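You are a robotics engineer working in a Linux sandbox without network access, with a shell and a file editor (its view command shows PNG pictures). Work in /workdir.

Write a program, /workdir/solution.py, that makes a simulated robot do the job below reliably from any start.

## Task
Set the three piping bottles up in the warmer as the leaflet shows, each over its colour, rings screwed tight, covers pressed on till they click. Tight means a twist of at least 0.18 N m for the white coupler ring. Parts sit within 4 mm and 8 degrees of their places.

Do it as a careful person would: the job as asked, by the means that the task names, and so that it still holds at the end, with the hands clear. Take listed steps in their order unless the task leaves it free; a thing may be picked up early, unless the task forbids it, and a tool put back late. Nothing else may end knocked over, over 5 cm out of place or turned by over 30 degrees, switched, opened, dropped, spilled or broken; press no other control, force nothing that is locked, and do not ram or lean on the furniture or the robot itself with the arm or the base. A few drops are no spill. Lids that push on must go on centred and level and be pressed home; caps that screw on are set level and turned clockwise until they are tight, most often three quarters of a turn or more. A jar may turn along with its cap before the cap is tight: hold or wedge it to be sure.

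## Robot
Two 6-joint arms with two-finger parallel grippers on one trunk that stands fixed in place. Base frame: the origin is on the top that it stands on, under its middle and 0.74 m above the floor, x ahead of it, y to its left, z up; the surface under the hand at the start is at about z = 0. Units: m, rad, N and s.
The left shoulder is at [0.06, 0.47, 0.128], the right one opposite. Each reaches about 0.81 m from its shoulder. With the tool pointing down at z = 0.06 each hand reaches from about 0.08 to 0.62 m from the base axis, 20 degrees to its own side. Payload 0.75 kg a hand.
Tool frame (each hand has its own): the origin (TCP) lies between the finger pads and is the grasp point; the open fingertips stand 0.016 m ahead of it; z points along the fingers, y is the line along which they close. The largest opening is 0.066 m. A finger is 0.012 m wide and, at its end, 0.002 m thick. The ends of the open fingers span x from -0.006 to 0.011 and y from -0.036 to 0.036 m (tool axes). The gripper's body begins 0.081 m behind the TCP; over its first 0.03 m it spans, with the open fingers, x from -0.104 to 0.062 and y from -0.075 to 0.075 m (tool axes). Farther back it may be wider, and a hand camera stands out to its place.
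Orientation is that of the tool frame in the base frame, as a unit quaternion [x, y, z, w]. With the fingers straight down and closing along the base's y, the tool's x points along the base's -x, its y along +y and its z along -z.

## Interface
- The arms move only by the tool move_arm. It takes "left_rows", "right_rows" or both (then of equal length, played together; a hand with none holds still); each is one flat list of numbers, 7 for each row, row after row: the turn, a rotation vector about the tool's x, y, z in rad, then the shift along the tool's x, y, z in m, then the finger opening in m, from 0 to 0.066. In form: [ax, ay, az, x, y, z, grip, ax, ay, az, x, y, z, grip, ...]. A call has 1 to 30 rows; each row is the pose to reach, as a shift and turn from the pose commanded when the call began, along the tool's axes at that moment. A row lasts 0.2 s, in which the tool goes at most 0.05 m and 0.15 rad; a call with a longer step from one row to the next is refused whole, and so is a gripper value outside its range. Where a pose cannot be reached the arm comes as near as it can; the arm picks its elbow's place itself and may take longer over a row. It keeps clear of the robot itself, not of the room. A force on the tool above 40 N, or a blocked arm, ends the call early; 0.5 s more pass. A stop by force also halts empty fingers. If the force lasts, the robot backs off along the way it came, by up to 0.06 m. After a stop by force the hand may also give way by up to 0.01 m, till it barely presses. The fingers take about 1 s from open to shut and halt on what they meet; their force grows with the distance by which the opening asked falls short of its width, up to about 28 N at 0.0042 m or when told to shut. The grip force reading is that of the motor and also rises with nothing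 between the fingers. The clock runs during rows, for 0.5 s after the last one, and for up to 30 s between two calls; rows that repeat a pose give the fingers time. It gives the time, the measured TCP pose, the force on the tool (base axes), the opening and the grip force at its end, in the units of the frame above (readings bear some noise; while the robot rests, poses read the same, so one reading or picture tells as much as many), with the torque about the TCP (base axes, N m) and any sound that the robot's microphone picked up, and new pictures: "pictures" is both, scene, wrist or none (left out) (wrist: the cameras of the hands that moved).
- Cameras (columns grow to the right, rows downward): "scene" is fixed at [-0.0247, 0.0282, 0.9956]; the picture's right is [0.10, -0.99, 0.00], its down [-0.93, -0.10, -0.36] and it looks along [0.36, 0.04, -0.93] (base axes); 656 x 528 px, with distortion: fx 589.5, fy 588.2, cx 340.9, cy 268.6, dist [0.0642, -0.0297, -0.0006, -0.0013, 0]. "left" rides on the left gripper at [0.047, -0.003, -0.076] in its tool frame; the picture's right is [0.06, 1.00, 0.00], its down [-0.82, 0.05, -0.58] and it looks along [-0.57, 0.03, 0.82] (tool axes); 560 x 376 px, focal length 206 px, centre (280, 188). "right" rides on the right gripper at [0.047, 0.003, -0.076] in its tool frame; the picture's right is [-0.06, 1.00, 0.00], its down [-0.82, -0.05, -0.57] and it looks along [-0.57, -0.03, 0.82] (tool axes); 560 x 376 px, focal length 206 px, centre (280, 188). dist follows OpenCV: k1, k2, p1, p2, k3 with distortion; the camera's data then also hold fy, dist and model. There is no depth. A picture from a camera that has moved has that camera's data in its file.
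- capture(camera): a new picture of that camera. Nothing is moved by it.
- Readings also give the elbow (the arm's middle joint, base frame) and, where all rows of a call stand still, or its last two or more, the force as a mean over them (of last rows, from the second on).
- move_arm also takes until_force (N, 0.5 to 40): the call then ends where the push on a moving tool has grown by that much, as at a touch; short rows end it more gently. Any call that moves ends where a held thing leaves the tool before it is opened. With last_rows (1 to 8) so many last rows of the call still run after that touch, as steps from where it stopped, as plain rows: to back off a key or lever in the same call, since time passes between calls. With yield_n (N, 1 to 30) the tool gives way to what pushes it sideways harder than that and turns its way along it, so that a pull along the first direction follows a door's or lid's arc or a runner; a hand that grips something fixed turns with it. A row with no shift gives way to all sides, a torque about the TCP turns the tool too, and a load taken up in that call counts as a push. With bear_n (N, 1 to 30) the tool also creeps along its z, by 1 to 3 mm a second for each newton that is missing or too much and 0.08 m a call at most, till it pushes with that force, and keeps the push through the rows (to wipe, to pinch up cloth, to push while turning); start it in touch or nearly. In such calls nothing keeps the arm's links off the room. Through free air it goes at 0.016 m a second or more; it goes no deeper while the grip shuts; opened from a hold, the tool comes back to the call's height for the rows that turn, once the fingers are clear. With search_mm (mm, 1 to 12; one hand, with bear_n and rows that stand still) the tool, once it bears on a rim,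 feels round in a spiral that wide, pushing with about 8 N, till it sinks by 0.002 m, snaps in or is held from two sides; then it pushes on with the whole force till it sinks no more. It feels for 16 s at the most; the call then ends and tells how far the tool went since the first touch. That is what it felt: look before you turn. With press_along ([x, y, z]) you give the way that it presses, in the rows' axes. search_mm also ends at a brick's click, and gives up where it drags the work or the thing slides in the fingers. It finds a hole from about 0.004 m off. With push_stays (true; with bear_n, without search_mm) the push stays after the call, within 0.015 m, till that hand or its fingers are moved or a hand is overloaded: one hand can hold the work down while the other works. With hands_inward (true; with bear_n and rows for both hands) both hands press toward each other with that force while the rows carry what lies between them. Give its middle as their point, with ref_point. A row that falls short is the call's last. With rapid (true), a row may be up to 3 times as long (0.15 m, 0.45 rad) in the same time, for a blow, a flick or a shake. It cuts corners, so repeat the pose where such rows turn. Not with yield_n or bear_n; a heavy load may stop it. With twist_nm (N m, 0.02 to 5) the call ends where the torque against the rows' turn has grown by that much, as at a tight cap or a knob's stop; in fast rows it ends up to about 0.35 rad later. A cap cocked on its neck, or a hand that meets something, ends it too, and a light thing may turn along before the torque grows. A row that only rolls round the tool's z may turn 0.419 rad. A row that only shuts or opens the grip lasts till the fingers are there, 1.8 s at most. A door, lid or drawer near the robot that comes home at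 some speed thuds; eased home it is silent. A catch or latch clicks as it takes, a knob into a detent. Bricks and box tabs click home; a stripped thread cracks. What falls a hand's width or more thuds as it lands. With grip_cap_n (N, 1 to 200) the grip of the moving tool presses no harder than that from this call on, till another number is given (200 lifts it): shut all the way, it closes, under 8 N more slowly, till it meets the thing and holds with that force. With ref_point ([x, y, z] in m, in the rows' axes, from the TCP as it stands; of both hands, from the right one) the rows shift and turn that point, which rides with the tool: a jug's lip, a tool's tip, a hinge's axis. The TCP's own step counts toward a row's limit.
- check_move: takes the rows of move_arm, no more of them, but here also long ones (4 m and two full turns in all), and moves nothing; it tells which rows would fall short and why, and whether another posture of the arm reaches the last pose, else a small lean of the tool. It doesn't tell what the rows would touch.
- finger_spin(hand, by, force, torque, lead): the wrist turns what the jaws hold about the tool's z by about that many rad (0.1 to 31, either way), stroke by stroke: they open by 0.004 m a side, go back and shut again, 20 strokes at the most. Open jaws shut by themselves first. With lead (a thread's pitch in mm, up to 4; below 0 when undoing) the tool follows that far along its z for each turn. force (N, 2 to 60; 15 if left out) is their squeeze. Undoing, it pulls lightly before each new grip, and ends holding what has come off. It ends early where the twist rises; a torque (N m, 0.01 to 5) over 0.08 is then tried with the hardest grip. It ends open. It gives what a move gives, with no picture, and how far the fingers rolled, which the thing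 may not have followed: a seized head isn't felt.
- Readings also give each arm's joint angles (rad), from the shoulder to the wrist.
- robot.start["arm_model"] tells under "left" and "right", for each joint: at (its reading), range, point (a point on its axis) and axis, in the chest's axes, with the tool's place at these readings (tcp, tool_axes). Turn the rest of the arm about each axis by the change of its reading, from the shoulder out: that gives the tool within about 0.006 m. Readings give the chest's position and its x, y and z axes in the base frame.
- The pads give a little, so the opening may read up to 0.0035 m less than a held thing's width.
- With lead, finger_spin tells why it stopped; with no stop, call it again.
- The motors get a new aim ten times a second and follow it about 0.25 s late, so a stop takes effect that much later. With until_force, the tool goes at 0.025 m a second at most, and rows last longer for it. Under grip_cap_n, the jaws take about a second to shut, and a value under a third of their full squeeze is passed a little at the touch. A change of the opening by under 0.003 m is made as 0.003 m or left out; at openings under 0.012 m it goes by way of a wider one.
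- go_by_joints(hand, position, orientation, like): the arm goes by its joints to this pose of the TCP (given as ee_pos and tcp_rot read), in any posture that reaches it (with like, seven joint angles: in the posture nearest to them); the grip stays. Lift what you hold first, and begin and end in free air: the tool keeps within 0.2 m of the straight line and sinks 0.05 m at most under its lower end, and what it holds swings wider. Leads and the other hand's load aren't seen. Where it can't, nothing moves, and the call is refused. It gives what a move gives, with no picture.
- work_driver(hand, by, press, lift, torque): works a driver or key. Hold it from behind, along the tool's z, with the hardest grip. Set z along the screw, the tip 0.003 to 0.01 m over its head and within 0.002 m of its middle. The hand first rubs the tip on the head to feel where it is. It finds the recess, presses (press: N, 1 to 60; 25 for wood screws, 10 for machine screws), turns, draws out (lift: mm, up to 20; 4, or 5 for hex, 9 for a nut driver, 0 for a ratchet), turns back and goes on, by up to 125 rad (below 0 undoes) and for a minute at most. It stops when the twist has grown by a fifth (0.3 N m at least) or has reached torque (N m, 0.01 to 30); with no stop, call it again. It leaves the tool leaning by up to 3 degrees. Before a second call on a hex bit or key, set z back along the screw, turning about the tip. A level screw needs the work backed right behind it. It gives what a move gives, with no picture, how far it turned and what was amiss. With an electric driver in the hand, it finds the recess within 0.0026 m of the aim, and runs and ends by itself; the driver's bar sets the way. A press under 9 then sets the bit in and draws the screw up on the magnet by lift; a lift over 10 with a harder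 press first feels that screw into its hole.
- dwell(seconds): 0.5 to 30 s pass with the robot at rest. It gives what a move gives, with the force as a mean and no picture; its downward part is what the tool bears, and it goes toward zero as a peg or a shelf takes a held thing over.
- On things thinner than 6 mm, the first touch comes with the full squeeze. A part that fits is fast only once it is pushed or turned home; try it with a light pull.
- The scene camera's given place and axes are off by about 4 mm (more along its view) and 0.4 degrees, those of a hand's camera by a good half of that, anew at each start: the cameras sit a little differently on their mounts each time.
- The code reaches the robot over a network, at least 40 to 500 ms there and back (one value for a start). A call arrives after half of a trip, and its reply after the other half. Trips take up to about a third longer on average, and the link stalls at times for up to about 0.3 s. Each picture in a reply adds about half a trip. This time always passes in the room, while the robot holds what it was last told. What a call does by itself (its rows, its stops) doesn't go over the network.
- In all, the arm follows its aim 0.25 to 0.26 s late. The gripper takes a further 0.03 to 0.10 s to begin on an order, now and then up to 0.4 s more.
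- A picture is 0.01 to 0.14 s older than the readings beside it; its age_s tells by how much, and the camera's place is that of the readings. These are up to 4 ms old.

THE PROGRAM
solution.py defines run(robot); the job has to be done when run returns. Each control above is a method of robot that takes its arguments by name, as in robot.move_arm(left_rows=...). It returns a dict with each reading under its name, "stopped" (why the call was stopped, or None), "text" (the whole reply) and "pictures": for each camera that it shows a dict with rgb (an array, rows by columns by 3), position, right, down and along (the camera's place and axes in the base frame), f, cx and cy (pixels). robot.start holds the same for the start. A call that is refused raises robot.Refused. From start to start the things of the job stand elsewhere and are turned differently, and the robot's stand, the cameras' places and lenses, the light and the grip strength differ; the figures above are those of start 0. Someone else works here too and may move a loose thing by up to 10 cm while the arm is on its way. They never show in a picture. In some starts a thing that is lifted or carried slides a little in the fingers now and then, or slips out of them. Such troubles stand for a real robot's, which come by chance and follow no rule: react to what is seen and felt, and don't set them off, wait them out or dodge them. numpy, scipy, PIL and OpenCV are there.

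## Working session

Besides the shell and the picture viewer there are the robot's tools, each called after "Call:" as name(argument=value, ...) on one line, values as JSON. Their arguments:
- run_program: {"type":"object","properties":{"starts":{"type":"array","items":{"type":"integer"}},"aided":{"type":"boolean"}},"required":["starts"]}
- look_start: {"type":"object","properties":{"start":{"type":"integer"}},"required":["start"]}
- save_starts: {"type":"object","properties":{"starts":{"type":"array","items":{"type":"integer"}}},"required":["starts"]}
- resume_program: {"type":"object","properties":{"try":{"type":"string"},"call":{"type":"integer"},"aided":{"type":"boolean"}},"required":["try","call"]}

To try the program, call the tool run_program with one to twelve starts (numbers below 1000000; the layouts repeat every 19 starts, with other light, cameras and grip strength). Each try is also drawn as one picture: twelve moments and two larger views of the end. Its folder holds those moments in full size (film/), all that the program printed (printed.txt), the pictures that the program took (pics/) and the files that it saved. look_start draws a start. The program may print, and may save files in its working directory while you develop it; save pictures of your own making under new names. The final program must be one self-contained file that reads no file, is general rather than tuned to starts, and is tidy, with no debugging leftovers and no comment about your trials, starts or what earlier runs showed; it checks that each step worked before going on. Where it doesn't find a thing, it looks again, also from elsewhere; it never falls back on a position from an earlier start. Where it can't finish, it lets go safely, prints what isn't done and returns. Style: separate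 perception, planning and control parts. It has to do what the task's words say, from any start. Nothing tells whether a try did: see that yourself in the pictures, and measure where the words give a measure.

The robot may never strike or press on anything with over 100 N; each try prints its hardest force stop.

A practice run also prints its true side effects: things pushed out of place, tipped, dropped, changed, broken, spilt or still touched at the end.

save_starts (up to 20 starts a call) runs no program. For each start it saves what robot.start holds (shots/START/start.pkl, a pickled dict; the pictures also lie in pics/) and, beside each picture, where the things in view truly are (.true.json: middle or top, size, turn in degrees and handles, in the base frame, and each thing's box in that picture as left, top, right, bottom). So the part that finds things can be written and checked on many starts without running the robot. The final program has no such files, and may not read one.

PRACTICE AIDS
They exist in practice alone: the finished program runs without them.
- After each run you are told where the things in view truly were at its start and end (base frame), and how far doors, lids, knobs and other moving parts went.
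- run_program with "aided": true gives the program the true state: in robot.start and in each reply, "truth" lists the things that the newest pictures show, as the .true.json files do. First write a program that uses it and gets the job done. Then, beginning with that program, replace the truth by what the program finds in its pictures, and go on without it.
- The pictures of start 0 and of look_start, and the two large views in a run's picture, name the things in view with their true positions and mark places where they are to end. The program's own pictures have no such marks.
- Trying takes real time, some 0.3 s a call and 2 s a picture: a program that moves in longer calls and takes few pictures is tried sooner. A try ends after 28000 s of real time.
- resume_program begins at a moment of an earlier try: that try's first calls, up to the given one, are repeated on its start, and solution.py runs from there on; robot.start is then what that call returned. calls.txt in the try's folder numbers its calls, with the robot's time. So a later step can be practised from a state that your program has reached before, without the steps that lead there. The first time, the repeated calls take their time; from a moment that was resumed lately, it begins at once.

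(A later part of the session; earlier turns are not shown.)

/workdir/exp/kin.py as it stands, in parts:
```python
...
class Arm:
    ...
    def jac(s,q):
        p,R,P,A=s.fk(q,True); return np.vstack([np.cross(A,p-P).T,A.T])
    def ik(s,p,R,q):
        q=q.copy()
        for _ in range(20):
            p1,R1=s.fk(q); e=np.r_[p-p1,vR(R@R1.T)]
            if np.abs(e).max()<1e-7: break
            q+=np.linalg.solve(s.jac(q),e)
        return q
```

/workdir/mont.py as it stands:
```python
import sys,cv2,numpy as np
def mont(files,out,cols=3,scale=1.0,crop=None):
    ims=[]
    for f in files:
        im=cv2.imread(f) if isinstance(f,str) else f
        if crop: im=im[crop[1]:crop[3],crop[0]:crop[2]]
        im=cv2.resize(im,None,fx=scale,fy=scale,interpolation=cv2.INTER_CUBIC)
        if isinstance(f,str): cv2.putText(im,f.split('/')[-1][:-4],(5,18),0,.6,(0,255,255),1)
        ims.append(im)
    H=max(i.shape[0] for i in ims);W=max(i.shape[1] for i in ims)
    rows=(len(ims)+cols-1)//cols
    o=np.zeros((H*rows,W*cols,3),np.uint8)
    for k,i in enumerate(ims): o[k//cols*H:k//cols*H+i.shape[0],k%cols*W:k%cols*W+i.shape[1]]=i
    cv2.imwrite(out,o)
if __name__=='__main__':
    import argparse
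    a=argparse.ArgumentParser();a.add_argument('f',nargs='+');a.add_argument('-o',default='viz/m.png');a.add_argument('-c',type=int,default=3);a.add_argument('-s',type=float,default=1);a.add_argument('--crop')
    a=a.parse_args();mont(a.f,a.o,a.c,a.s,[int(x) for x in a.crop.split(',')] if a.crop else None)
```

```bash
cd /workdir; cat > /tmp/t.py <<'EOF'
import sys; sys.path.insert(0,'/workdir/exp')
from kin import *
np.set_printoptions(precision=1,suppress=True,linewidth=170,formatter={'float':lambda x:'%5.1f'%x})
st=pickle.load(open('/workdir/shots/0/start.pkl','rb'))
log=pickle.load(open('/workdir/runs/004_start0/log.pkl','rb'))
h='left'
a=Arm(st,h); qp=a.q0; E=[];T=[]
for k,l in enumerate(log[1:108]):
    r=l['rep']; q=np.array(r[h+'_joint angles'])[J]
    qc=a.ik(*l['cmd'][h][:2],q)
    tau=a.jac(q).T@np.r_[r.get(h+'_mean force',r[h+'_contact_force']),r[h+'_ft_torque']]
    E.append(qc-q);T.append(tau)
    if k%2==0 and k>8: print(l['tag'][:4],'dq',(q-qp)*1000,'err',(qc-q)*1e3,'tau*10',tau*10); qp=q
E=np.array(E);T=np.array(T)
for j in range(6): print(j,np.polyfit(E[:,j],T[:,j],1),np.corrcoef(E[:,j],T[:,j])[0,1])
EOF
python3 /tmp/t.py
```

```text
dwel dq [-485.2 172.3 -16.2   8.3 -174.2 -1076.1] err [  5.1  -6.6  14.0  -9.2  -5.1   1.4] tau*10 [ -0.1  -9.3 -12.1   0.3  -4.4   0.0]
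dwel dq [  0.0   0.0   1.0   0.0   0.0   0.0] err [  5.1  -6.6  13.0  -9.2  -5.1   1.4] tau*10 [ -0.5  -8.2  -9.7   0.2  -3.0  -0.1]
dwel dq [  0.0   2.0   0.0   0.0   0.0   0.0] err [  5.1  -8.6  13.0  -9.2  -5.1   1.4] tau*10 [ -1.1  -5.9  -7.1  -0.3  -2.3   0.0]
dwel dq [  0.0   0.0   2.0   0.0  -2.0   0.0] err [  5.1  -8.6  11.0  -9.2  -3.1   1.4] tau*10 [ -0.1  -4.7  -4.9   0.0  -1.3  -0.3]
up dq [  2.0   2.0 -143.0   0.0 159.0   0.0] err [  3.1  -8.8 -15.7  -9.2   5.8   1.3] tau*10 [ -5.2   8.2  11.0  -1.9   4.7  -0.1]
dwel dq [  0.0   0.0  -4.0   0.0   2.0   0.0] err [  3.1  -8.8 -11.7  -9.2   3.8   1.3] tau*10 [  0.0  10.4  12.0   0.2   4.1  -0.4]
dwel dq [  0.0  -2.0  -1.0   0.0   2.0   0.0] err [  3.1  -6.8 -10.7  -9.2   1.8   1.3] tau*10 [ -0.7   8.7   8.7  -0.4   2.4  -0.1]
dwel dq [  0.0   0.0  -2.0   0.0   0.0   0.0] err [  3.1  -6.8  -8.7  -9.2   1.8   1.3] tau*10 [ -0.7   7.1   7.0  -0.0   1.7   0.1]
dwel dq [  0.0  -2.0  -2.0   0.0   0.0   0.0] err [  3.1  -4.8  -6.7  -9.2   1.8   1.3] tau*10 [ -0.9   5.4   3.9  -0.1   0.2   0.2]
dwel dq [  2.0  -1.0 156.0   0.0 -163.0   2.0] err [  1.1  -5.6   7.0  -9.2  -3.1  -0.6] tau*10 [ -1.2  -8.9 -15.4  -0.1  -7.5   0.1]
dwel dq [  2.0   0.0   1.0   0.0   0.0   0.0] err [ -0.9  -5.6   6.0  -9.2  -3.1  -0.6] tau*10 [ -0.6  -7.1 -12.5  -0.3  -6.1  -0.1]
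dwel dq [  0.0   0.0   2.0   0.0   0.0   0.0] err [ -0.9  -5.6   4.0  -9.2  -3.1  -0.6] tau*10 [ -1.2  -6.1 -10.5  -0.6  -5.0   0.0]
step dq [  0.0   0.0   0.0   0.0  -2.0   0.0] err [ -2.2  -0.2  -4.6  -9.2   2.2  -1.9] tau*10 [ -0.6  -0.9   5.0   0.1   4.5   0.2]
step dq [ -4.0   3.0 -10.0   0.0   6.0  -3.0] err [ -0.7   7.5 -12.0  -9.2   2.8  -1.5] tau*10 [  1.0   9.3  22.8   0.6  13.4   0.3]
step dq [ -3.0  10.0 -20.0   0.0   7.0  -4.0] err [ -0.2   8.3  -9.8  -9.2   2.7   0.0] tau*10 [  2.5   9.1  23.4   0.8  14.5  -0.1]
step dq [ -2.0  11.0 -14.0   0.0   7.0  -2.0] err [ -0.7   8.4 -13.9  -9.2   2.8  -0.5] tau*10 [ -0.4   4.8  20.3  -0.2  13.8  -0.1]
step dq [ -2.0  14.0 -26.0   0.0  10.0  -1.0] err [ -1.2   5.5  -6.3  -9.2   0.0  -1.9] tau*10 [  0.2   3.1  19.1  -0.5  14.2  -0.1]
dwel dq [ -2.0   7.0  -8.0   0.0   2.0  -2.0] err [ -0.4   4.2  -7.7  -9.2   1.8  -1.1] tau*10 [  0.8   8.7  23.7   0.3  15.4   0.2]
dwel dq [  0.0   0.0  -2.0   0.0   0.0   0.0] err [ -0.4   4.2  -5.7  -9.2   1.8  -1.1] tau*10 [ -0.4   5.5  18.7   0.4  12.7   0.3]
step dq [  0.0   0.0   5.0   0.0   0.0   0.0] err [  2.0  -7.1   8.0  -9.2  -5.6   1.3] tau*10 [ -1.3  -5.3 -14.0  -0.5  -8.5   0.0]
step dq [  0.0   0.0  10.0   0.0  -5.0   0.0] err [  4.5 -18.2  16.2  -9.2  -7.8   3.8] tau*10 [  1.9  -7.2 -21.4   0.9 -14.1   0.0]
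step dq [  0.0  -5.0  25.0   0.0  -9.0   0.0] err [  7.0 -24.1   9.1  -9.2  -5.7   6.3] tau*10 [ -4.0  -3.3 -23.6  -1.3 -17.8   0.2]
step dq [  4.0  -9.0  14.0   0.0  -5.0   3.0] err [  5.5 -25.9  12.7  -9.2  -7.5   5.8] tau*10 [ -1.1   0.6 -24.5  -0.3 -20.3   0.0]
step dq [  2.0 -14.0  21.0   0.0  -7.0   2.0] err [  6.1 -22.6   9.0  -9.2  -7.1   6.4] tau*10 [ -2.0  -2.5 -24.9  -0.7 -18.9  -0.2]
dwel dq [  0.0   0.0   2.0   0.0  -2.0   0.0] err [  6.1 -22.6   7.0  -9.2  -5.1   6.4] tau*10 [ -1.0  -2.4 -22.5  -0.2 -17.1  -0.2]
step dq [  0.0  -4.0   5.0   0.0  -2.0   0.0] err [  3.3 -20.9   5.8  -9.2  -4.6   3.5] tau*10 [  5.1  -0.4 -23.7   2.2 -18.8   0.1]
step dq [ -2.0  -3.0   5.0   0.0  -3.0  -2.0] err [ -0.4 -22.7   8.5  -9.2  -4.5  -0.1] tau*10 [ -3.9  -4.3 -25.9  -1.3 -18.6  -0.1]
step dq [ -4.0  -5.0   9.0   0.0  -4.0  -3.0] err [ -2.1 -22.3   6.9  -9.2  -3.3  -2.9] tau*10 [  4.3  -0.5 -23.7   2.0 -18.6  -0.2]
step dq [ -5.0  -4.0   8.0   0.0  -1.0  -7.0] err [ -2.9 -22.9   6.2  -9.2  -5.1  -1.6] tau*10 [ -1.4  -0.1 -22.1  -0.4 -17.4   0.2]
step dq [ -5.0  -5.0   7.0   0.0  -4.0  -5.0] err [ -3.6 -22.4   6.4  -9.2  -3.8  -2.4] tau*10 [  0.3  -3.6 -24.7   0.1 -17.8   0.1]
dwel dq [ -4.0   0.0   0.0   0.0   0.0  -4.0] err [ -2.5 -24.6  10.0  -9.2  -5.1  -1.2] tau*10 [ -0.1   2.1 -13.9  -0.1 -12.6  -0.1]
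dwel dq [  0.0  -2.0   0.0   0.0   0.0   0.0] err [ -2.5 -22.6  10.0  -9.2  -5.1  -1.2] tau*10 [  1.5   2.8 -12.7   0.6 -12.0   0.2]
step dq [ -1.0  -1.0   0.0   0.0   0.0   0.0] err [  4.3 -17.1   2.9  -9.2  -2.4   4.5] tau*10 [ -0.9   4.0  -5.3  -0.3  -6.7   0.1]
step dq [  3.0   0.0   0.0   0.0   0.0   4.0] err [  7.0 -12.6  -4.4  -9.2   0.3   6.3] tau*10 [ -2.6  10.1   7.9  -1.1   0.2  -0.0]
step dq [  7.0   0.0  -5.0   0.0   2.0   5.0] err [  5.7  -8.0  -6.8  -9.2   1.1   7.0] tau*10 [  4.7   7.5  14.1   1.8   6.9  -0.1]
step dq [  4.0   0.0  -7.0   0.0   3.0   7.0] err [  7.4  -3.3  -7.3  -9.2   0.9   5.7] tau*10 [  2.1   6.9  17.2   0.6   9.7   0.1]
step dq [  7.0   0.0  -3.0   0.0   2.0   5.0] err [  6.1   1.4 -12.0  -9.2   1.9   6.4] tau*10 [ -3.7   7.6  17.8  -1.4   9.7  -0.0]
dwel dq [  0.0   0.0  -4.0   0.0   2.0   0.0] err [  6.1   1.4  -8.0  -9.2  -0.1   6.4] tau*10 [ -1.1   7.0  15.6  -0.3   8.4  -0.0]
step dq [  0.0   0.0  -5.0   0.0   5.0   0.0] err [  6.1   1.0  -7.4  -9.2  -0.4   6.4] tau*10 [ -1.6   6.3  18.2  -1.0  11.0  -0.0]
step dq [  0.0   0.0 -12.0   0.0  12.0   2.0] err [  6.1   0.3  -4.1  -9.2  -2.8   4.4] tau*10 [  2.8   8.4  19.2   1.3  10.8  -0.3]
step dq [  1.0   0.0  -4.0   0.0   5.0   0.0] err [  5.1  -0.4  -9.1  -9.2   1.8   4.4] tau*10 [ -3.7   9.4  20.3  -2.1  11.4  -0.3]
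step dq [  0.0   1.0 -12.0   0.0  13.0   0.0] err [  5.1  -2.0  -6.2  -9.2  -1.5   4.4] tau*10 [  3.6   9.4  16.8   1.2   8.2  -0.2]
step dq [  0.0   0.0  -5.0   0.0   5.0   0.0] err [  5.1  -2.4 -10.5  -9.2   3.2   4.4] tau*10 [ -4.2   9.0  16.9  -1.7   8.7  -0.0]
dwel dq [  0.0   0.0  -7.0   0.0   7.0   0.0] err [  5.1  -2.6  -8.2  -9.2   1.1   4.4] tau*10 [ -0.7  10.1  18.0   0.1   9.2   0.2]
dwel dq [  0.0   0.0  -2.0   0.0   0.0   0.0] err [  5.1  -2.6  -6.2  -9.2   1.1   4.4] tau*10 [  0.2   8.0  14.5   0.0   7.4  -0.3]
step dq [  0.0   0.0   0.0   0.0  -4.0   0.0] err [  5.1  -2.2   3.2  -9.2  -4.7   4.4] tau*10 [  1.1  -8.3 -11.8   0.7  -4.9   0.1]
step dq [  0.0   0.0   2.0   0.0  -5.0   0.0] err [  5.1  -1.7  10.4  -9.2  -9.4   4.4] tau*10 [ -1.5  -5.3  -4.2  -0.4   0.1  -0.3]
step dq [  0.0   0.0  10.0   0.0 -14.0   0.0] err [  5.1  -1.1   9.4  -9.2  -5.0   4.4] tau*10 [ -0.6  -8.9 -12.9  -0.4  -5.5   0.1]
step dq [  0.0   0.0  11.0   0.0  -9.0   0.0] err [  5.1  -0.4   7.3  -9.2  -5.6   4.4] tau*10 [ -3.7  -7.0 -14.2  -1.1  -7.5  -0.2]
0 [-16.0   0.0] -0.2490439745811183
1 [ 24.2   0.3] 0.35292500834044055
2 [-144.7   0.2] -0.7977079410809061
3 [ 30.6   0.3] 0.08500320919347036
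4 [209.8   0.4] 0.7031314225236421
5 [ -1.3   0.0] -0.19611364516355823
```

```bash
cd /workdir; mkdir -p src
cat > src/10_geometry.py <<'EOF'
import itertools
from dataclasses import dataclass, field

import cv2
import numpy as np
from scipy.spatial.transform import Rotation

# ----------------------------------------------------------------------------
# Geometry
# ----------------------------------------------------------------------------
X, Y, Z = np.eye(3)
TOOL_DOWN = np.diag([-1.0, 1.0, -1.0])


def unit(v):
    v = np.asarray(v, float)
    return v / np.maximum(np.linalg.norm(v, axis=-1, keepdims=True), 1e-12)


def length(v):
    return float(np.linalg.norm(v))


def wrap(angle, period=2 * np.pi):
    return (angle + period / 2) % period - period / 2


def rotation(vector):
    return cv2.Rodrigues(np.asarray(vector, float))[0]


def rotation_vector(matrix):
    return Rotation.from_matrix(matrix).as_rotvec()


def turn_between(a, b):
    """The least rotation that takes direction a to direction b."""
    axis = np.cross(a, b)
    return rotation(unit(axis) * np.arctan2(length(axis), np.dot(a, b)))


def heading(angle):
    return np.array([np.cos(angle), np.sin(angle), 0.0])


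def tool_axes(yaw, pitch=0.0, roll=0.0):
    """Fingers down, the camera facing `yaw`; pitch leans them forward, roll to the left."""
    return rotation(Z * yaw) @ rotation(X * roll) @ rotation(-Y * pitch) @ TOOL_DOWN


@dataclass(frozen=True)
class Pose:
    R: np.ndarray
    p: np.ndarray

    def __matmul__(self, other):
        return Pose(self.R @ other.R, self.R @ other.p + self.p)

    def __call__(self, points):
        return np.asarray(points, float) @ self.R.T + self.p

    @property
    def inverse(self):
        return Pose(self.R.T, -self.R.T @ self.p)

    @property
    def yaw(self):
        return float(np.arctan2(self.R[1, 0], self.R[0, 0]))

    def shifted(self, offset):
        return Pose(self.R, self.p + offset)

    def turned(self, vector, about=None):
        turn = rotation(vector)
        about = self.p if about is None else about
        return Pose(turn @ self.R, about + turn @ (self.p - about))

    def toward(self, other, share):
        turn = rotation_vector(other.R @ self.R.T)
        return Pose(rotation(turn * share) @ self.R, self.p + (other.p - self.p) * share)

    def gap_to(self, other):
        return length(other.p - self.p), length(rotation_vector(other.R @ self.R.T))


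def upright(x, y, z=0.0, yaw=0.0):
    return Pose(rotation(Z * yaw), np.array([x, y, z], float))


class Arm:
    """Kinematics of one arm. Its angles count about +z and +y of the arm stretched upward."""

    JOINTS = [0, 1, 3, 4, 5, 6]

    def __init__(self, start, side):
        model = start["arm_model"][side]
        at, points, axes, limits = (np.array(model[key], float)[self.JOINTS]
                                    for key in ("at", "point", "axis", "range"))
        mirror = np.sign(axes[0, 2])
        self.signs = np.array([mirror, 1, 1, mirror, 1, mirror])
        self.limits = np.sort(limits * self.signs[:, None], axis=1)
        self.shoulder = points[1] + start["chest position"]
        upper = points[2] - points[1]
        self.upper = length(upper)
        self.crank = np.arccos(upper[2] / self.upper) * np.sign(
            upper @ heading(at[0] * mirror)) - at[1]
        self.fore = length(points[4] - points[2])
        self.hand = length(model["tcp"] - points[4])

    def angles(self, reading):
        return np.array(reading, float)[self.JOINTS] * self.signs

    def links(self, q):
        """Elbow, wrist and the tool's pose."""
        out, slope = heading(q[0]), q[1] + q[2]
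        elbow = self.shoulder + self.upper * (
            out * np.sin(q[1] + self.crank) + Z * np.cos(q[1] + self.crank))
        wrist = elbow + self.fore * (out * np.sin(slope) + Z * np.cos(slope))
        axes = (rotation(Z * q[0]) @ rotation(Y * slope) @ rotation(Z * q[3])
                @ rotation(Y * q[4]) @ rotation(Z * q[5]))
        return elbow, wrist, Pose(axes, wrist + self.hand * axes[:, 2])

    def pose(self, q):
        return self.links(q)[2]

    def solve(self, pose, spare=0.004):
        """The angles for a tool pose, elbow up and wrist bent down; None if out of reach."""
        v = pose.p - self.hand * pose.R[:, 2] - self.shoulder
        span = length(v)
        if not 0.17 < span < self.upper + self.fore - spare:
            return None
        swing = np.arctan2(v[1], v[0])
        bend = np.arccos((span ** 2 - self.upper ** 2 - self.fore ** 2)
                         / (2 * self.upper * self.fore))
        lean = np.arccos(v[2] / span) - np.arctan2(
            self.fore * np.sin(bend), self.upper + self.fore * np.cos(bend))
        rest = rotation(-Y * (lean + bend)) @ rotation(-Z * swing) @ pose.R
        q = np.array([swing, lean - self.crank, bend + self.crank,
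                      np.arctan2(rest[1, 2], rest[0, 2]), np.arccos(np.clip(rest[2, 2], -1, 1)),
                      np.arctan2(rest[2, 1], -rest[2, 0])])
        inside = (q > self.limits[:, 0] + 0.03) & (q < self.limits[:, 1] - 0.03)
        return q if inside.all() and q[4] > 0.15 else None
EOF
cat > exp/ctl0.py <<'EOF'

import pickle, time
DEAD_BAND = np.array([4.5, 15, 11, 4.3, 5, 4.3]) * 1e-3
LOG=[]
class Hand:
    def __init__(self, robot, side):
        self.robot, self.side = robot, side
        self.arm = Arm(robot.start, side)
        self.grip = 0.066
        self.lag = np.zeros(6)
        self.read(robot.start)
    def read(self, reply):
        self.reply = reply
        self.q = self.arm.angles(reply[self.side + "_joint angles"])
        self.pose = Pose(Rotation.from_quat(reply[self.side + "_tcp_rot"]).as_matrix(), np.array(reply[self.side + "_ee_pos"]))
        self.gap = reply[self.side+'_finger_gap']
    def play(self, path, grip=None, tag='', **options):
        self.grip = self.grip if grip is None else grip
        path=list(path)
        while path:
            part, path = path[:30], path[30:]
            begin = self.arm.pose(self.q + self.lag).inverse
            rows, lag, before = [], self.lag, self.q
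            for q in part:
                step = q - before
                lag = np.where(np.abs(step) > 0.0008, np.sign(step) * DEAD_BAND, lag)
                row = begin @ self.arm.pose(q + lag)
                rows += [*rotation_vector(row.R), *row.p, self.grip]
                before = q
            q0=self.q
            reply = self.robot.move_arm(**{self.side + "_rows": [float(v) for v in rows]}, **({k:v for k,v in options.items() if k!='pictures'} if path else options))
            self.read(reply)
            self.lag = np.clip(q + lag - self.q, -DEAD_BAND, DEAD_BAND)
            LOG.append(dict(side=self.side,tag=tag,rep=reply,q0=q0,qt=q,q=self.q,lag=lag))
            if reply['stopped']: break
        T=self.arm.pose(q)
        print(tag,self.side[0],'t=%.1f'%reply['clock'],self.pose.p,'err mm',((self.pose.p-T.p)*1e3).round(1),'q mrad',((self.q-q)*1e3).round(),'F',reply[self.side+'_contact_force'],'gap',self.gap,reply[self.side+'_finger_force'],reply['stopped'] or '',reply.get('sound',''))
        return reply
    def joints(self, q, hold=0, **kw):
        n=2
        while True:
            path=[self.q+(q-self.q)*s for s in np.linspace(0,1,n+1)]
            P=[self.arm.pose(x) for x in path]
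            g=np.array([a.gap_to(b) for a,b in zip(P,P[1:])]).max(0)
            if g[0]<.075 and g[1]<.22: break
            n+=1
        return self.play(path[1:]+[q]*hold,rapid=True,**kw)
    def go(self, pose, **kw): return self.joints(self.arm.solve(pose), **kw)
    def line(self, pose, step=.02, hold=0, **kw):
        P=self.arm.pose(self.q)
        d,a=P.gap_to(pose); n=max(1,int(np.ceil(max(d/step,a/.08))))
        path=[self.arm.solve(P.toward(pose,(i+1)/n),.001) for i in range(n)]
        return self.play(path+[path[-1]]*hold, **kw)
def save(): pickle.dump(LOG,open('log.pkl','wb'))
EOF
cat > exp/e3.py <<'EOF'
def run(robot):
    t0=time.time()
    truth=robot.start['truth']; w=[t for t in truth if 'warmer' in t['name']][0]; lf=[t for t in truth if 'leaf' in t['name']][0]
    H={s:Hand(robot,s) for s in('left','right')}
    rng=np.random.default_rng(1)
    def park(h,**kw):
        sg=1 if h.side=='left' else -1
        q=h.arm.solve(Pose(tool_axes(sg*1.2),h.arm.shoulder*[1,1,0]+heading(sg*1.2)*.28+Z*.28)); h.joints(q,tag='park',**kw)
    park(H['right']); park(H['left'],pictures='both')
    for h in H.values():
        for g in (.066,.05,.037,.02,.008): h.play([h.q]*3,grip=g,pictures='wrist',tag='gap')
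        h.play([h.q],grip=.066)
    for s,N in (('left',22),('right',8)):
        h=H[s]; Q=[]
        for _ in range(5000):
            R=tool_axes(rng.uniform(-np.pi,np.pi),rng.choice([0,0,-.25,.4,.7]),rng.choice([0,0,0,.25,-.25]))
            look=R@unit([-.25,0,.95]); p=np.array(w['centre'])-look*rng.uniform(.2,.34)-R@[.047,0,-.075]
            if p[2]<.15: continue
            T=Pose(R,p); q=h.arm.solve(T,.01)
            if q is None or abs(q[5])>2.6 or q[4]<.3: continue
            C=T(list(itertools.product([-.11,.07],[-.08,.08],[-.2,-.08]))); C=np.vstack([C,T([0,0,.02])])
            if (C[:,0]-.5*C[:,2]).max()>lf['centre'][0]-.15 or np.hypot(C[:,0],C[:,1]).min()<.13 or C[:,2].min()<.13: continue
            Q.append(q)
            if len(Q)==N: break
        Q.sort(key=lambda q:q[5])
        if not Q: continue
        q=Q[0].copy(); q[1]-=.3; h.joints(q,tag='via')
        for k,q in enumerate(Q):
            h.joints(q,pictures='wrist',tag='cal',hold=1)
            if k%6==3:
                T=h.arm.pose(q)
                for d in ([.002,0,0],[0,.002,0],[0,0,-.003],[-.001,-.001,0],[0,0,-.02]):
                    T=T.shifted(np.array(d))
                    if h.arm.solve(T) is not None: h.line(T,pictures='wrist',tag='cal_small',hold=1)
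        q=h.q.copy(); q[1]-=.3; h.joints(q,tag='via'); park(h)
    print(time.time()-t0); save()
EOF
cat src/10_geometry.py exp/ctl0.py exp/e3.py > solution.py; python3 - <<'EOF'
exec(open('/workdir/solution.py').read())
st=pickle.load(open('shots/0/start.pkl','rb'))
for s in ('left','right'):
    a=Arm(st,s); print(a.upper,a.crank,a.fore,a.hand,a.shoulder); q=a.angles(st[s+'_joint angles']); T=a.pose(q); print(T.p,st[s+'_ee_pos'],a.solve(T)-q)
EOF
```

```text
0.30585259521540764 0.19597471216340456 0.30000488329358904 0.19972668825172063 [0.0601 0.4701 0.1282]
[0.32875169 0.12593743 0.22610234] [0.3291, 0.1257, 0.2258] [ 0.00000000e+00  1.66533454e-16 -4.44089210e-16 -3.05251003e-18
  4.44089210e-16  0.00000000e+00]
0.30589287340505333 0.1959052960903534 0.29995361308042284 0.19971915281214267 [ 0.0601 -0.4699  0.1282]
[ 0.3378095  -0.1007299   0.22617899] [0.3379, -0.1009, 0.2258] [ 0.00000000e+00  2.77555756e-16 -2.22044605e-16  5.20417043e-18
  0.00000000e+00  1.11022302e-16]
```

Call:
run_program(starts=[0,3,5,9], aided=true)

```text
start 0: the program ran to its end; ended at 131 s after 75 calls; force stops 0; side effects: none; picture: runs/005_start0/film.png
truly, at the start (base frame, m): melt warmer middle [0.434, 0.107, 0.023], turned -104.0 degrees; orange piping bottle middle [0.215, 0.224, 0.046], turned -149.0 degrees; steel piping tip middle [0.234, 0.095, 0.021], turned 19.0 degrees; green piping bottle middle [0.316, 0.331, 0.046], turned -113.0 degrees; steel piping tip middle [0.332, 0.15, 0.021], turned 105.0 degrees; purple piping bottle middle [0.421, 0.425, 0.046], turned 165.0 degrees; steel piping tip middle [0.439, -0.136, 0.021], turned 95.0 degrees; white coupler ring middle [0.314, 0.018, 0.008], turned -108.0 degrees; black tip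 cover middle [0.142, 0.153, 0.01], turned -17.0 degrees; white coupler ring middle [0.388, -0.27, 0.008], turned 155.0 degrees; black tip cover middle [0.268, -0.194, 0.01], turned -66.0 degrees; white coupler ring middle [0.128, -0.001, 0.008], turned -109.0 degrees; black tip cover middle [0.083, -0.109, 0.01], turned -78.0 degrees; nozzle block middle [0.36, -0.11, 0.007], turned -90.0 degrees; leaflet middle [0.637, 0.181, 0.133], turned -95.0 degrees
truly, at the end (base frame, m): melt warmer middle [0.434, 0.107, 0.023], turned -104.0 degrees; orange piping bottle middle [0.215, 0.224, 0.046], turned -149.0 degrees; steel piping tip middle [0.234, 0.095, 0.021], turned 19.0 degrees; green piping bottle middle [0.316, 0.331, 0.046], turned -113.0 degrees; steel piping tip middle [0.332, 0.15, 0.021], turned 105.0 degrees; purple piping bottle middle [0.421, 0.425, 0.046], turned 165.0 degrees; steel piping tip middle [0.439, -0.136, 0.021], turned 95.0 degrees; white coupler ring middle [0.314, 0.018, 0.008], turned -108.0 degrees; black tip cover middle [0.142, 0.153, 0.01], turned -17.0 degrees; white coupler ring middle [0.388, -0.27, 0.008], turned 155.0 degrees; black tip cover middle [0.268, -0.194, 0.01], turned -66.0 degrees; white coupler ring middle [0.128, -0.001, 0.008], turned -109.0 degrees; black tip cover middle [0.083, -0.109, 0.01], turned -78.0 degrees
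 l t=97.1 [0.392  0.14   0.2993] err mm [-0.3  3.2 -2.3] q mrad [ 7. -6. 12. -3.  0.  5.] F [1.1, -2.5, -0.6] gap 0.0661 0.2  
park l t=102.1 [0.1571 0.7303 0.2679] err mm [ -4.5  -0.8 -12.1] q mrad [ 34.   9.  32. -28.  -8.  21.] F [1.3, 4.6, 2.2] gap 0.0661 0.0  
via r t=106.4 [ 0.4162 -0.1052  0.3244] err mm [ -2.1   4.1 -16.1] q mrad [ 14.  12.  23. -14.  -9.  -3.] F [-3.6, -2.9, -1.4] gap 0.0657 0.0  
cal r t=107.8 [ 0.4552 -0.0848  0.1766] err mm [ 2.4  2.9 -8.1] q mrad [ 4. 19. -7. -0. -9.  5.] F [-5.1, -4.1, -0.5] gap 0.0657 0.0  
cal r t=109.3 [ 0.4835 -0.0626  0.1729] err mm [ 3.9  1.9 -7.3] q mrad [ -1.  34. -41.  -6.  17.  14.] F [-7.7, -4.0, -2.5] gap 0.0657 0.1  
cal r t=110.8 [ 0.4263 -0.0625  0.1634] err mm [ -3.3   2.  -12.6] q mrad [ 7. 19.  8.  0. -3. -3.] F [7.2, 4.8, 0.4] gap 0.0657 0.0  
cal r t=112.5 [ 0.3955 -0.0387  0.1537] err mm [-2.8 -1.2  0.5] q mrad [ 3. -8.  8. -5.  1.  2.] F [4.7, 4.8, -0.3] gap 0.0657 0.1  
cal_small r t=113.8 [ 0.4003 -0.038   0.1555] err mm [-0.  -0.5  2.3] q mrad [ 1. -6.  1. -7. -3. 11.] F [-4.8, -3.2, 0.0] gap 0.0657 0.0  
cal_small r t=115.2 [ 0.3981 -0.0347  0.1522] err mm [-2.2  0.8 -1. ] q mrad [  2.   1.   5.  10.  -1. -11.] F [-4.5, -3.6, -0.2] gap 0.0657 0.0  
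cal_small r t=116.5 [ 0.4004 -0.0366  0.1473] err mm [ 0.1 -1.1 -2.9] q mrad [-3.  2.  4.  3.  1. -5.] F [0.7, -0.1, 2.0] gap 0.0657 0.1  
cal_small r t=117.8 [ 0.3989 -0.037   0.1471] err mm [-0.4 -0.5 -3.1] q mrad [ 0.  2.  6. -4. -4.  1.] F [5.7, 3.8, -0.5] gap 0.0657 0.1  
cal_small r t=119.1 [ 0.3967 -0.0354  0.1289] err mm [-2.6  1.1 -1.3] q mrad [ 7. -2.  6. -8. -5. 12.] F [0.4, 0.8, 3.0] gap 0.0657 0.0  
cal r t=121.0 [0.3586 0.0087 0.2089] err mm [-3.4  3.1 -0.2] q mrad [10.  0.  2. -9. -7.  3.] F [-3.3, -6.3, -2.3] gap 0.0657 0.1  
cal r t=122.6 [0.3865 0.0429 0.1564] err mm [ 3.  -1.4  0. ] q mrad [ -3.   1.  -4. -10.   3.  -1.] F [-2.5, -5.5, -0.1] gap 0.0657 0.1  
cal r t=124.3 [ 0.3346 -0.0231  0.1667] err mm [-1.9 -2.4 -1.7] q mrad [  3.  -7.  18. -10. -13.   4.] F [4.0, 6.0, 0.2] gap 0.0657 0.1  
cal r t=125.8 [ 0.3282 -0.0084  0.1653] err mm [-0.3  0.3 -0.2] q mrad [ 2. -1.  0. -4.  1.  1.] F [-2.5, -5.6, -0.6] gap 0.0657 0.0  
via r t=127.3 [ 0.31   -0.0404  0.3286] err mm [-2.5 -0.6  7.3] q mrad [  5. -10.  -7.  -2.   5.   0.] F [0.4, 2.9, 0.4] gap 0.0657 0.0  
park r t=131.3 [ 0.1592 -0.7304  0.2687] err mm [ -2.4   0.5 -11.3] q mrad [-23.  11.  29.  24.  -8. -24.] F [0.5, -4.2, 2.1] gap 0.0657 0.0  
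141.54211902618408

start 3: the program ran to its end; ended at 119 s after 75 calls; force stops 0; side effects: none; picture: runs/005_start3/film.png
truly, at the start (base frame, m): melt warmer middle [0.262, 0.115, 0.023], turned 162.0 degrees; orange piping bottle middle [0.358, 0.26, 0.046], turned 154.0 degrees; steel piping tip middle [0.288, -0.315, 0.021], turned -35.0 degrees; green piping bottle middle [0.342, -0.04, 0.046], turned -38.0 degrees; steel piping tip middle [0.516, -0.148, 0.021], turned -45.0 degrees; purple piping bottle middle [0.485, 0.087, 0.046], turned 91.0 degrees; steel piping tip middle [0.403, -0.081, 0.021], turned -6.0 degrees; white coupler ring middle [0.295, -0.246, 0.008], turned -116.0 degrees; black tip cover middle [0.222, -0.152, 0.01], turned -112.0 degrees; white coupler ring middle [0.219, -0.056, 0.008], turned -157.0 degrees; black tip cover middle [0.443, -0.01, 0.01], turned 172.0 degrees; white coupler ring middle [0.076, -0.079, 0.008], turned 68.0 degrees; black tip cover middle [0.32, -0.178, 0.01], turned 32.0 degrees; nozzle block middle [0.41, -0.21, 0.007], turned -90.0 degrees; leaflet middle [0.646, 0.14, 0.133], turned -98.0 degrees
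truly, at the end (base frame, m): melt warmer middle [0.262, 0.115, 0.023], turned 162.0 degrees; orange piping bottle middle [0.358, 0.26, 0.046], turned 154.0 degrees; steel piping tip middle [0.288, -0.315, 0.021], turned -35.0 degrees; green piping bottle middle [0.342, -0.04, 0.046], turned -38.0 degrees; steel piping tip middle [0.516, -0.148, 0.021], turned -45.0 degrees; purple piping bottle middle [0.485, 0.087, 0.046], turned 91.0 degrees; steel piping tip middle [0.403, -0.081, 0.021], turned -6.0 degrees; white coupler ring middle [0.295, -0.246, 0.008], turned -116.0 degrees; black tip cover middle [0.222, -0.152, 0.01], turned -112.0 degrees; white coupler ring middle [0.219, -0.056, 0.008], turned -157.0 degrees; black tip cover middle [0.443, -0.01, 0.01], turned 172.0 degrees; white coupler ring middle [0.076, -0.079, 0.008], turned 68.0 degrees; black tip cover middle [0.32, -0.178, 0.01], turned 32.0 degrees
.6, 2.4] gap 0.0655 0.0  
via l t=86.1 [0.2696 0.1816 0.2975] err mm [-2.7 -0.1  1.5] q mrad [ -7. -14.  13.   0. -14.   3.] F [2.8, -2.2, 3.7] gap 0.0655 0.0  
park l t=91.2 [0.1582 0.7342 0.2722] err mm [-3.2  3.2 -7.8] q mrad [ 25.  23.   7. -14.   2.  21.] F [-1.6, -2.4, -2.7] gap 0.0655 0.1  
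via r t=95.7 [0.2829 0.0289 0.3055] err mm [ -4.8   3.3 -13.4] q mrad [13. 10. 22. -6. -7. -5.] F [-3.6, -5.7, -3.2] gap 0.0661 0.0  
cal r t=97.2 [0.3089 0.0543 0.1449] err mm [ 3.5  1.7 -6. ] q mrad [ -2.  19. -14.  -1.  -1.   2.] F [-4.0, -5.9, -1.6] gap 0.0661 0.0  
cal r t=98.7 [ 0.36   -0.0182  0.1616] err mm [ 4.6  0.7 -8.6] q mrad [ -5.  24. -15.  -0.   3.   6.] F [6.4, 6.4, -0.4] gap 0.0661 0.0  
cal r t=100.0 [ 0.3312 -0.0161  0.1627] err mm [-4.6  0.7  1.1] q mrad [ 7. -8. 10.  2. -4.  3.] F [5.7, 6.3, -0.5] gap 0.0661 0.1  
cal r t=101.3 [ 0.3662 -0.045   0.1819] err mm [ 1.8 -1.9  2.1] q mrad [-7. -6.  7.  4. -3.  1.] F [-6.3, -4.5, -2.1] gap 0.0661 0.1  
cal_small r t=102.4 [ 0.3643 -0.0419  0.1812] err mm [-2.1  1.2  1.4] q mrad [ 3. -6.  5.  4. -3.  5.] F [-6.3, -4.0, -1.5] gap 0.0661 0.1  
cal_small r t=103.5 [ 0.3672 -0.0405  0.1786] err mm [ 0.8  0.6 -1.2] q mrad [-0.  3. -2.  0. -2.  0.] F [-5.2, -5.3, -1.7] gap 0.0661 0.1  
cal_small r t=104.6 [ 0.365  -0.0421  0.1742] err mm [-1.4 -1.  -2.6] q mrad [-0.  2.  4. -2.  5. -3.] F [7.2, 4.9, 0.4] gap 0.0661 0.1  
cal_small r t=105.7 [ 0.3645 -0.0419  0.1739] err mm [-0.9  0.2 -2.9] q mrad [ 2. -1. 12.  1. -8. -1.] F [7.6, 6.3, 1.4] gap 0.0661 0.1  
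cal_small r t=106.8 [ 0.365  -0.0427  0.1544] err mm [-0.4 -0.6 -2.4] q mrad [-0. -1. 12.  3. -8. -9.] F [0.4, 1.0, 1.9] gap 0.0661 0.0  
cal r t=108.3 [ 0.2557 -0.0569  0.1768] err mm [-1.9 -0.4  0.8] q mrad [ 4. -5.  7.  1. -3. -6.] F [4.0, 5.0, 0.1] gap 0.0661 0.1  
cal r t=109.7 [ 0.2668 -0.0123  0.2326] err mm [-2.7  0.7  0.3] q mrad [ 9. -7.  6. -9. -8.  9.] F [-3.1, -5.5, -3.0] gap 0.0661 0.0  
cal r t=112.2 [0.2465 0.077  0.1725] err mm [-2.6  1.7 -3.9] q mrad [  8.  13. -13.  -9.   8.   6.] F [-2.8, -7.3, -2.9] gap 0.0661 0.0  
cal r t=113.5 [0.2369 0.0769 0.1795] err mm [-1.5  1.  -8.6] q mrad [ 5. 16. -1. -8.  3.  7.] F [4.0, 12.1, 3.5] gap 0.0661 0.0  
via r t=114.8 [0.222  0.036  0.3496] err mm [-2.1 -2.1  2.7] q mrad [ 4. -5. -1. -5.  8.  3.] F [-0.1, 0.5, -1.9] gap 0.0661 0.1  
park r t=119.1 [ 0.1551 -0.731   0.2624] err mm [ -6.3  -0.  -17.6] q mrad [-41.  16.  47.  26. -14. -31.] F [1.0, -4.0, 1.2] gap 0.0661 0.0  
133.10454320907593

start 5: the program ran to its end; ended at 113 s after 75 calls; force stops 0; side effects: none; picture: runs/005_start5/film.png
truly, at the start (base frame, m): melt warmer middle [0.322, 0.076, 0.023], turned -74.0 degrees; orange piping bottle middle [0.196, 0.153, 0.046], turned -47.0 degrees; steel piping tip middle [0.084, -0.082, 0.021], turned 156.0 degrees; green piping bottle middle [0.436, -0.087, 0.046], turned 88.0 degrees; steel piping tip middle [0.297, -0.347, 0.021], turned 2.0 degrees; purple piping bottle middle [0.193, 0.264, 0.046], turned -153.0 degrees; steel piping tip middle [0.11, 0.04, 0.021], turned 0.0 degrees; white coupler ring middle [0.217, -0.285, 0.008], turned -97.0 degrees; black tip cover middle [0.082, 0.09, 0.01], turned 152.0 degrees; white coupler ring middle [0.296, -0.191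, 0.008], turned -54.0 degrees; black tip cover middle [0.157, -0.143, 0.01], turned -116.0 degrees; white coupler ring middle [0.475, -0.297, 0.008], turned 15.0 degrees; black tip cover middle [0.129, -0.264, 0.01], turned -81.0 degrees; nozzle block middle [0.36, -0.21, 0.007], turned -90.0 degrees; leaflet middle [0.629, 0.189, 0.133], turned -90.0 degrees
truly, at the end (base frame, m): melt warmer middle [0.322, 0.076, 0.023], turned -74.0 degrees; orange piping bottle middle [0.196, 0.153, 0.046], turned -47.0 degrees; steel piping tip middle [0.084, -0.082, 0.021], turned 156.0 degrees; green piping bottle middle [0.436, -0.087, 0.046], turned 88.0 degrees; steel piping tip middle [0.297, -0.347, 0.021], turned 2.0 degrees; purple piping bottle middle [0.193, 0.264, 0.046], turned -153.0 degrees; steel piping tip middle [0.11, 0.04, 0.021], turned 0.0 degrees; white coupler ring middle [0.217, -0.285, 0.008], turned -97.0 degrees; black tip cover middle [0.082, 0.09, 0.01], turned 152.0 degrees; white coupler ring middle [0.296, -0.191, 0.008], turned -54.0 degrees; black tip cover middle [0.157, -0.143, 0.01], turned -116.0 degrees; white coupler ring middle [0.475, -0.297, 0.008], turned 15.0 degrees; black tip cover middle [0.129, -0.264, 0.01], turned -81.0 degrees
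.0659 0.0  
via l t=79.4 [0.3177 0.1037 0.3196] err mm [-3.   2.9  0.7] q mrad [ -2. -14.  16.  -2.   0.  -2.] F [0.5, -1.0, -1.2] gap 0.0659 0.0  
park l t=84.5 [0.1584 0.7318 0.2698] err mm [ -3.    0.8 -10.2] q mrad [ 27.  18.  19. -21.  -0.  17.] F [1.1, 4.8, 2.1] gap 0.0659 0.1  
via r t=88.9 [ 0.3465 -0.0059  0.3091] err mm [ 2.1  4.7 -8. ] q mrad [  4.  40. -43.  -4.  28.   9.] F [-5.4, -5.2, -3.2] gap 0.0656 0.1  
cal r t=90.3 [0.3714 0.0127 0.1359] err mm [  6.   -0.9 -15. ] q mrad [-8. 28. -3. -1. -7. -1.] F [-5.4, -6.2, -1.5] gap 0.0656 0.1  
cal r t=91.5 [ 0.3917 -0.0427  0.2111] err mm [  5.9   2.6 -13.2] q mrad [ -3.  32. -12.  -3.  -5.   6.] F [8.1, 7.0, 0.7] gap 0.0656 0.1  
cal r t=92.9 [ 0.3986 -0.0554  0.1617] err mm [2.8 0.4 0.1] q mrad [-4.  3. -6.  2. -4.  4.] F [0.4, 0.7, 1.4] gap 0.0656 0.1  
cal r t=94.2 [ 0.4255 -0.0837  0.1793] err mm [ 1.1 -1.6 -0.5] q mrad [ -4.  -8.  17.   3. -13.  -1.] F [-7.4, -4.9, -2.0] gap 0.0656 0.1  
cal_small r t=95.2 [ 0.4246 -0.0807  0.1804] err mm [-1.8  1.4  0.6] q mrad [ 3. -0. -0.  3.  2.  4.] F [-4.3, -2.8, 0.4] gap 0.0656 0.1  
cal_small r t=96.2 [ 0.4269 -0.0802  0.1793] err mm [ 0.5 -0.1 -0.5] q mrad [ 0.  3. -5. -4.  3. -1.] F [-4.0, -2.1, -0.7] gap 0.0656 0.1  
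cal_small r t=97.4 [ 0.4259 -0.0805  0.173 ] err mm [-0.5 -0.4 -3.8] q mrad [ 0.  2.  8. -3. -1. -4.] F [7.9, 5.0, 0.9] gap 0.0656 0.0  
cal_small r t=98.4 [ 0.4242 -0.0802  0.1743] err mm [-1.2  0.9 -2.5] q mrad [ 1.  3.  5.  4. -2. -3.] F [7.0, 3.9, -0.1] gap 0.0656 0.0  
cal_small r t=99.5 [ 0.426  -0.0797  0.157 ] err mm [0.6 1.4 0.2] q mrad [ 1.  4. -9.  4.  2.  1.] F [0.4, 0.0, 2.4] gap 0.0656 0.0  
cal r t=100.9 [ 0.312  -0.0989  0.1743] err mm [-5.6 -3.4 -1.7] q mrad [  3. -16.  27.   8.  -8. -18.] F [4.0, 3.6, 0.2] gap 0.0656 0.0  
cal r t=102.7 [0.2841 0.0325 0.2243] err mm [-0.9  1.8 -0.6] q mrad [  6.  17. -28.  -9.  20.   5.] F [-3.1, -9.6, -3.3] gap 0.0656 0.0  
cal r t=105.0 [ 0.2263 -0.0511  0.1699] err mm [1.8 0.6 1.5] q mrad [  0.   3. -10.  -8.  15.   5.] F [1.6, 5.5, 0.8] gap 0.0656 0.0  
cal r t=107.2 [0.3003 0.0372 0.1866] err mm [ 1.9  0.3 -1.5] q mrad [ -2.  -4.  14.   0. -17.   5.] F [-4.5, -7.8, -3.3] gap 0.0656 0.0  
via r t=108.4 [ 0.2791 -0.0021  0.3545] err mm [-1.6 -1.5  5. ] q mrad [ 2. -5. -9.  1.  9.  2.] F [0.7, 1.4, -0.6] gap 0.0656 0.0  
park r t=112.5 [ 0.157  -0.7334  0.2675] err mm [ -4.4  -2.4 -12.5] q mrad [-29.  17.  26.  16. -10. -26.] F [1.5, -4.9, 1.8] gap 0.0656 0.0  
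128.98584580421448

start 9: the program ran to its end; ended at 130 s after 75 calls; force stops 0; side effects: none; picture: runs/005_start9/film.png
truly, at the start (base frame, m): melt warmer middle [0.225, 0.015, 0.023], turned 4.0 degrees; orange piping bottle middle [0.327, 0.478, 0.046], turned -23.0 degrees; steel piping tip middle [0.357, 0.16, 0.021], turned -148.0 degrees; green piping bottle middle [0.178, 0.197, 0.046], turned 79.0 degrees; steel piping tip middle [0.261, -0.296, 0.021], turned 109.0 degrees; purple piping bottle middle [0.167, 0.306, 0.046], turned -95.0 degrees; steel piping tip middle [0.347, -0.252, 0.021], turned -97.0 degrees; white coupler ring middle [0.242, 0.136, 0.008], turned 125.0 degrees; black tip cover middle [0.31, -0.145, 0.01], turned 24.0 degrees; white coupler ring middle [0.44, 0.017, 0.008], turned 91.0 degrees; black tip cover middle [0.235, -0.154, 0.01], turned -154.0 degrees; white coupler ring middle [0.183, -0.103, 0.008], turned 173.0 degrees; black tip cover middle [0.143, -0.156, 0.01], turned 2.0 degrees; nozzle block middle [0.41, -0.16, 0.007], turned -90.0 degrees; leaflet middle [0.593, -0.032, 0.133], turned -86.0 degrees
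truly, at the end (base frame, m): melt warmer middle [0.225, 0.015, 0.023], turned 4.0 degrees; orange piping bottle middle [0.327, 0.478, 0.046], turned -23.0 degrees; steel piping tip middle [0.357, 0.16, 0.021], turned -148.0 degrees; green piping bottle middle [0.178, 0.197, 0.046], turned 79.0 degrees; steel piping tip middle [0.261, -0.296, 0.021], turned 109.0 degrees; purple piping bottle middle [0.167, 0.306, 0.046], turned -95.0 degrees; steel piping tip middle [0.347, -0.252, 0.021], turned -97.0 degrees; white coupler ring middle [0.242, 0.136, 0.008], turned 125.0 degrees; black tip cover middle [0.31, -0.145, 0.01], turned 24.0 degrees; white coupler ring middle [0.44, 0.017, 0.008], turned 91.0 degrees; black tip cover middle [0.235, -0.154, 0.01], turned -154.0 degrees; white coupler ring middle [0.183, -0.103, 0.008], turned 173.0 degrees; black tip cover middle [0.143, -0.156, 0.01], turned 2.0 degrees
7] gap 0.0656 0.0  
via l t=94.5 [0.2961 0.0538 0.2862] err mm [ 0.8 -0.   0.7] q mrad [ 0. -3.  1.  3. -7.  3.] F [1.3, -1.3, -2.3] gap 0.0656 0.1  
park l t=99.7 [0.1579 0.7337 0.2722] err mm [-3.8  2.7 -7.8] q mrad [ 30.  21.   6. -23.   4.  28.] F [1.6, 3.7, 2.1] gap 0.0656 0.1  
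via r t=104.3 [ 0.2987 -0.1141  0.3578] err mm [ 3.4  2.5 -7.8] q mrad [  1.  20.  -4. -10.   3.  -2.] F [-3.0, -2.7, -4.0] gap 0.0656 0.0  
cal r t=105.6 [ 0.3317 -0.0797  0.2179] err mm [ -0.7   0.9 -14.5] q mrad [  1.  13.  26.   2. -16.  -0.] F [0.3, -0.7, 2.5] gap 0.0656 0.1  
cal r t=107.5 [ 0.2978 -0.1179  0.1547] err mm [-1.  -1.1 -6.9] q mrad [-0. 11.  7. -2.  1. -0.] F [4.9, 4.5, 0.4] gap 0.0656 0.1  
cal r t=109.2 [ 0.2169 -0.1569  0.1763] err mm [-3.7 -0.4  0.3] q mrad [ 5. -7.  6.  2.  1. -2.] F [3.6, 3.5, 0.4] gap 0.0656 0.0  
cal r t=111.2 [ 0.2186 -0.0021  0.1949] err mm [-2.4  1.4 -3.8] q mrad [  7.  14. -10.  -5.  12.   2.] F [-2.2, -8.4, -3.8] gap 0.0656 0.0  
cal_small r t=112.5 [ 0.2246 -0.0035  0.1943] err mm [ 1.6  0.  -4.4] q mrad [-3. 11. -3. -2.  3. -5.] F [0.8, 2.5, -1.8] gap 0.0656 0.1  
cal_small r t=113.8 [ 0.2223 -0.0018  0.2002] err mm [-0.7 -0.3  1.5] q mrad [-0.  1. -6.  2.  7. -1.] F [0.7, 1.7, -0.8] gap 0.0656 0.2  
cal_small r t=115.1 [ 0.2227 -0.002   0.1975] err mm [-0.3 -0.5  1.8] q mrad [ 3.  0. -7. -7.  8.  1.] F [3.2, 9.5, 2.5] gap 0.0656 0.1  
cal_small r t=116.3 [ 0.2231 -0.0029  0.1933] err mm [ 1.1 -0.4 -2.4] q mrad [ -2.  -5.  15.  -3. -14.   3.] F [3.3, 10.1, 2.8] gap 0.0656 0.0  
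cal_small r t=117.6 [ 0.2194 -0.0021  0.1738] err mm [-2.6  0.4 -1.9] q mrad [ 6.  1.  5. -2. -3.  3.] F [3.3, 9.8, 2.5] gap 0.0656 0.0  
cal r t=119.0 [ 0.2172 -0.0065  0.2116] err mm [-2.  -0.1  0.7] q mrad [ 1. -6.  6.  5. -3.  3.] F [0.4, 1.3, -3.6] gap 0.0656 0.0  
cal r t=121.4 [0.2012 0.0127 0.2152] err mm [-0.8  0.9  0.5] q mrad [ 4.  4. -8. -3.  3. -2.] F [-1.1, -1.4, 0.1] gap 0.0656 0.1  
cal r t=122.8 [ 0.2013 -0.026   0.1898] err mm [-0.1 -1.9  1.7] q mrad [-2. -9.  8.  2. -3.  4.] F [2.4, 6.8, 1.7] gap 0.0656 0.0  
cal r t=124.7 [ 0.2431 -0.0039  0.229 ] err mm [ 1.6 -0.3  0.7] q mrad [-5. -1.  1.  7. -3. -2.] F [-3.6, -6.5, -3.4] gap 0.0656 0.0  
via r t=126.2 [ 0.2181 -0.0531  0.3783] err mm [-1.4 -3.   6.6] q mrad [  0. -15.   0.   0.  -3.   4.] F [2.2, 3.6, 2.2] gap 0.0656 0.1  
park r t=130.1 [ 0.1553 -0.7322  0.2716] err mm [-6.4 -1.2 -8.4] q mrad [-29.  17.  14.   9.   7. -26.] F [1.0, -4.6, 2.0] gap 0.0656 0.0  
142.70727133750916
```

```bash
cd /workdir; ls runs
```

```text
002_start1
003_start0
004_start0
005_start0
005_start3
005_start5
005_start9
```

```bash
cd /workdir; ls runs/005_start0/pics/*.png | head -20 | xargs -n1 basename | tr '\n' ' '; cd runs; python3 ../mont.py 005_start0/pics/003_left.png 005_start0/pics/004_left.png 005_start0/pics/005_left.png 005_start0/pics/006_left.png 005_start0/pics/007_left.png 005_start3/pics/009_right.png 005_start0/pics/002_scene.png 005_start3/pics/002_scene.png 005_start9/pics/002_scene.png -o ../viz/m.png
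```

```text
000_left.png 000_right.png 000_scene.png 002_left.png 002_scene.png 003_left.png 004_left.png 005_left.png 007_left.png 008_left.png 011_right.png 012_right.png 013_right.png 014_right.png 016_right.png 020_left.png 021_left.png 022_left.png 023_left.png 025_left.png [ WARN:0@0.067] global loadsave.cpp:275 findDecoder imread_('005_start0/pics/006_left.png'): can't open/read file: check file path/integrity
Traceback (most recent call last):
  File "/workdir/runs/../mont.py", line 18, in <module>
    a=a.parse_args();mont(a.f,a.o,a.c,a.s,[int(x) for x in a.crop.split(',')] if a.crop else None)
                     ~~~~^^^^^^^^^^^^^^^^^^^^^^^^^^^^^^^^^^^^^^^^^^^^^^^^^^^^^^^^^^^^^^^^^^^^^^^^^
  File "/workdir/runs/../mont.py", line 7, in mont
    im=cv2.resize(im,None,fx=scale,fy=scale,interpolation=cv2.INTER_CUBIC)
cv2.error: OpenCV(4.12.0) /io/opencv/modules/imgproc/src/resize.cpp:4208: error: (-215:Assertion failed) !ssize.empty() in function 'resize'
```

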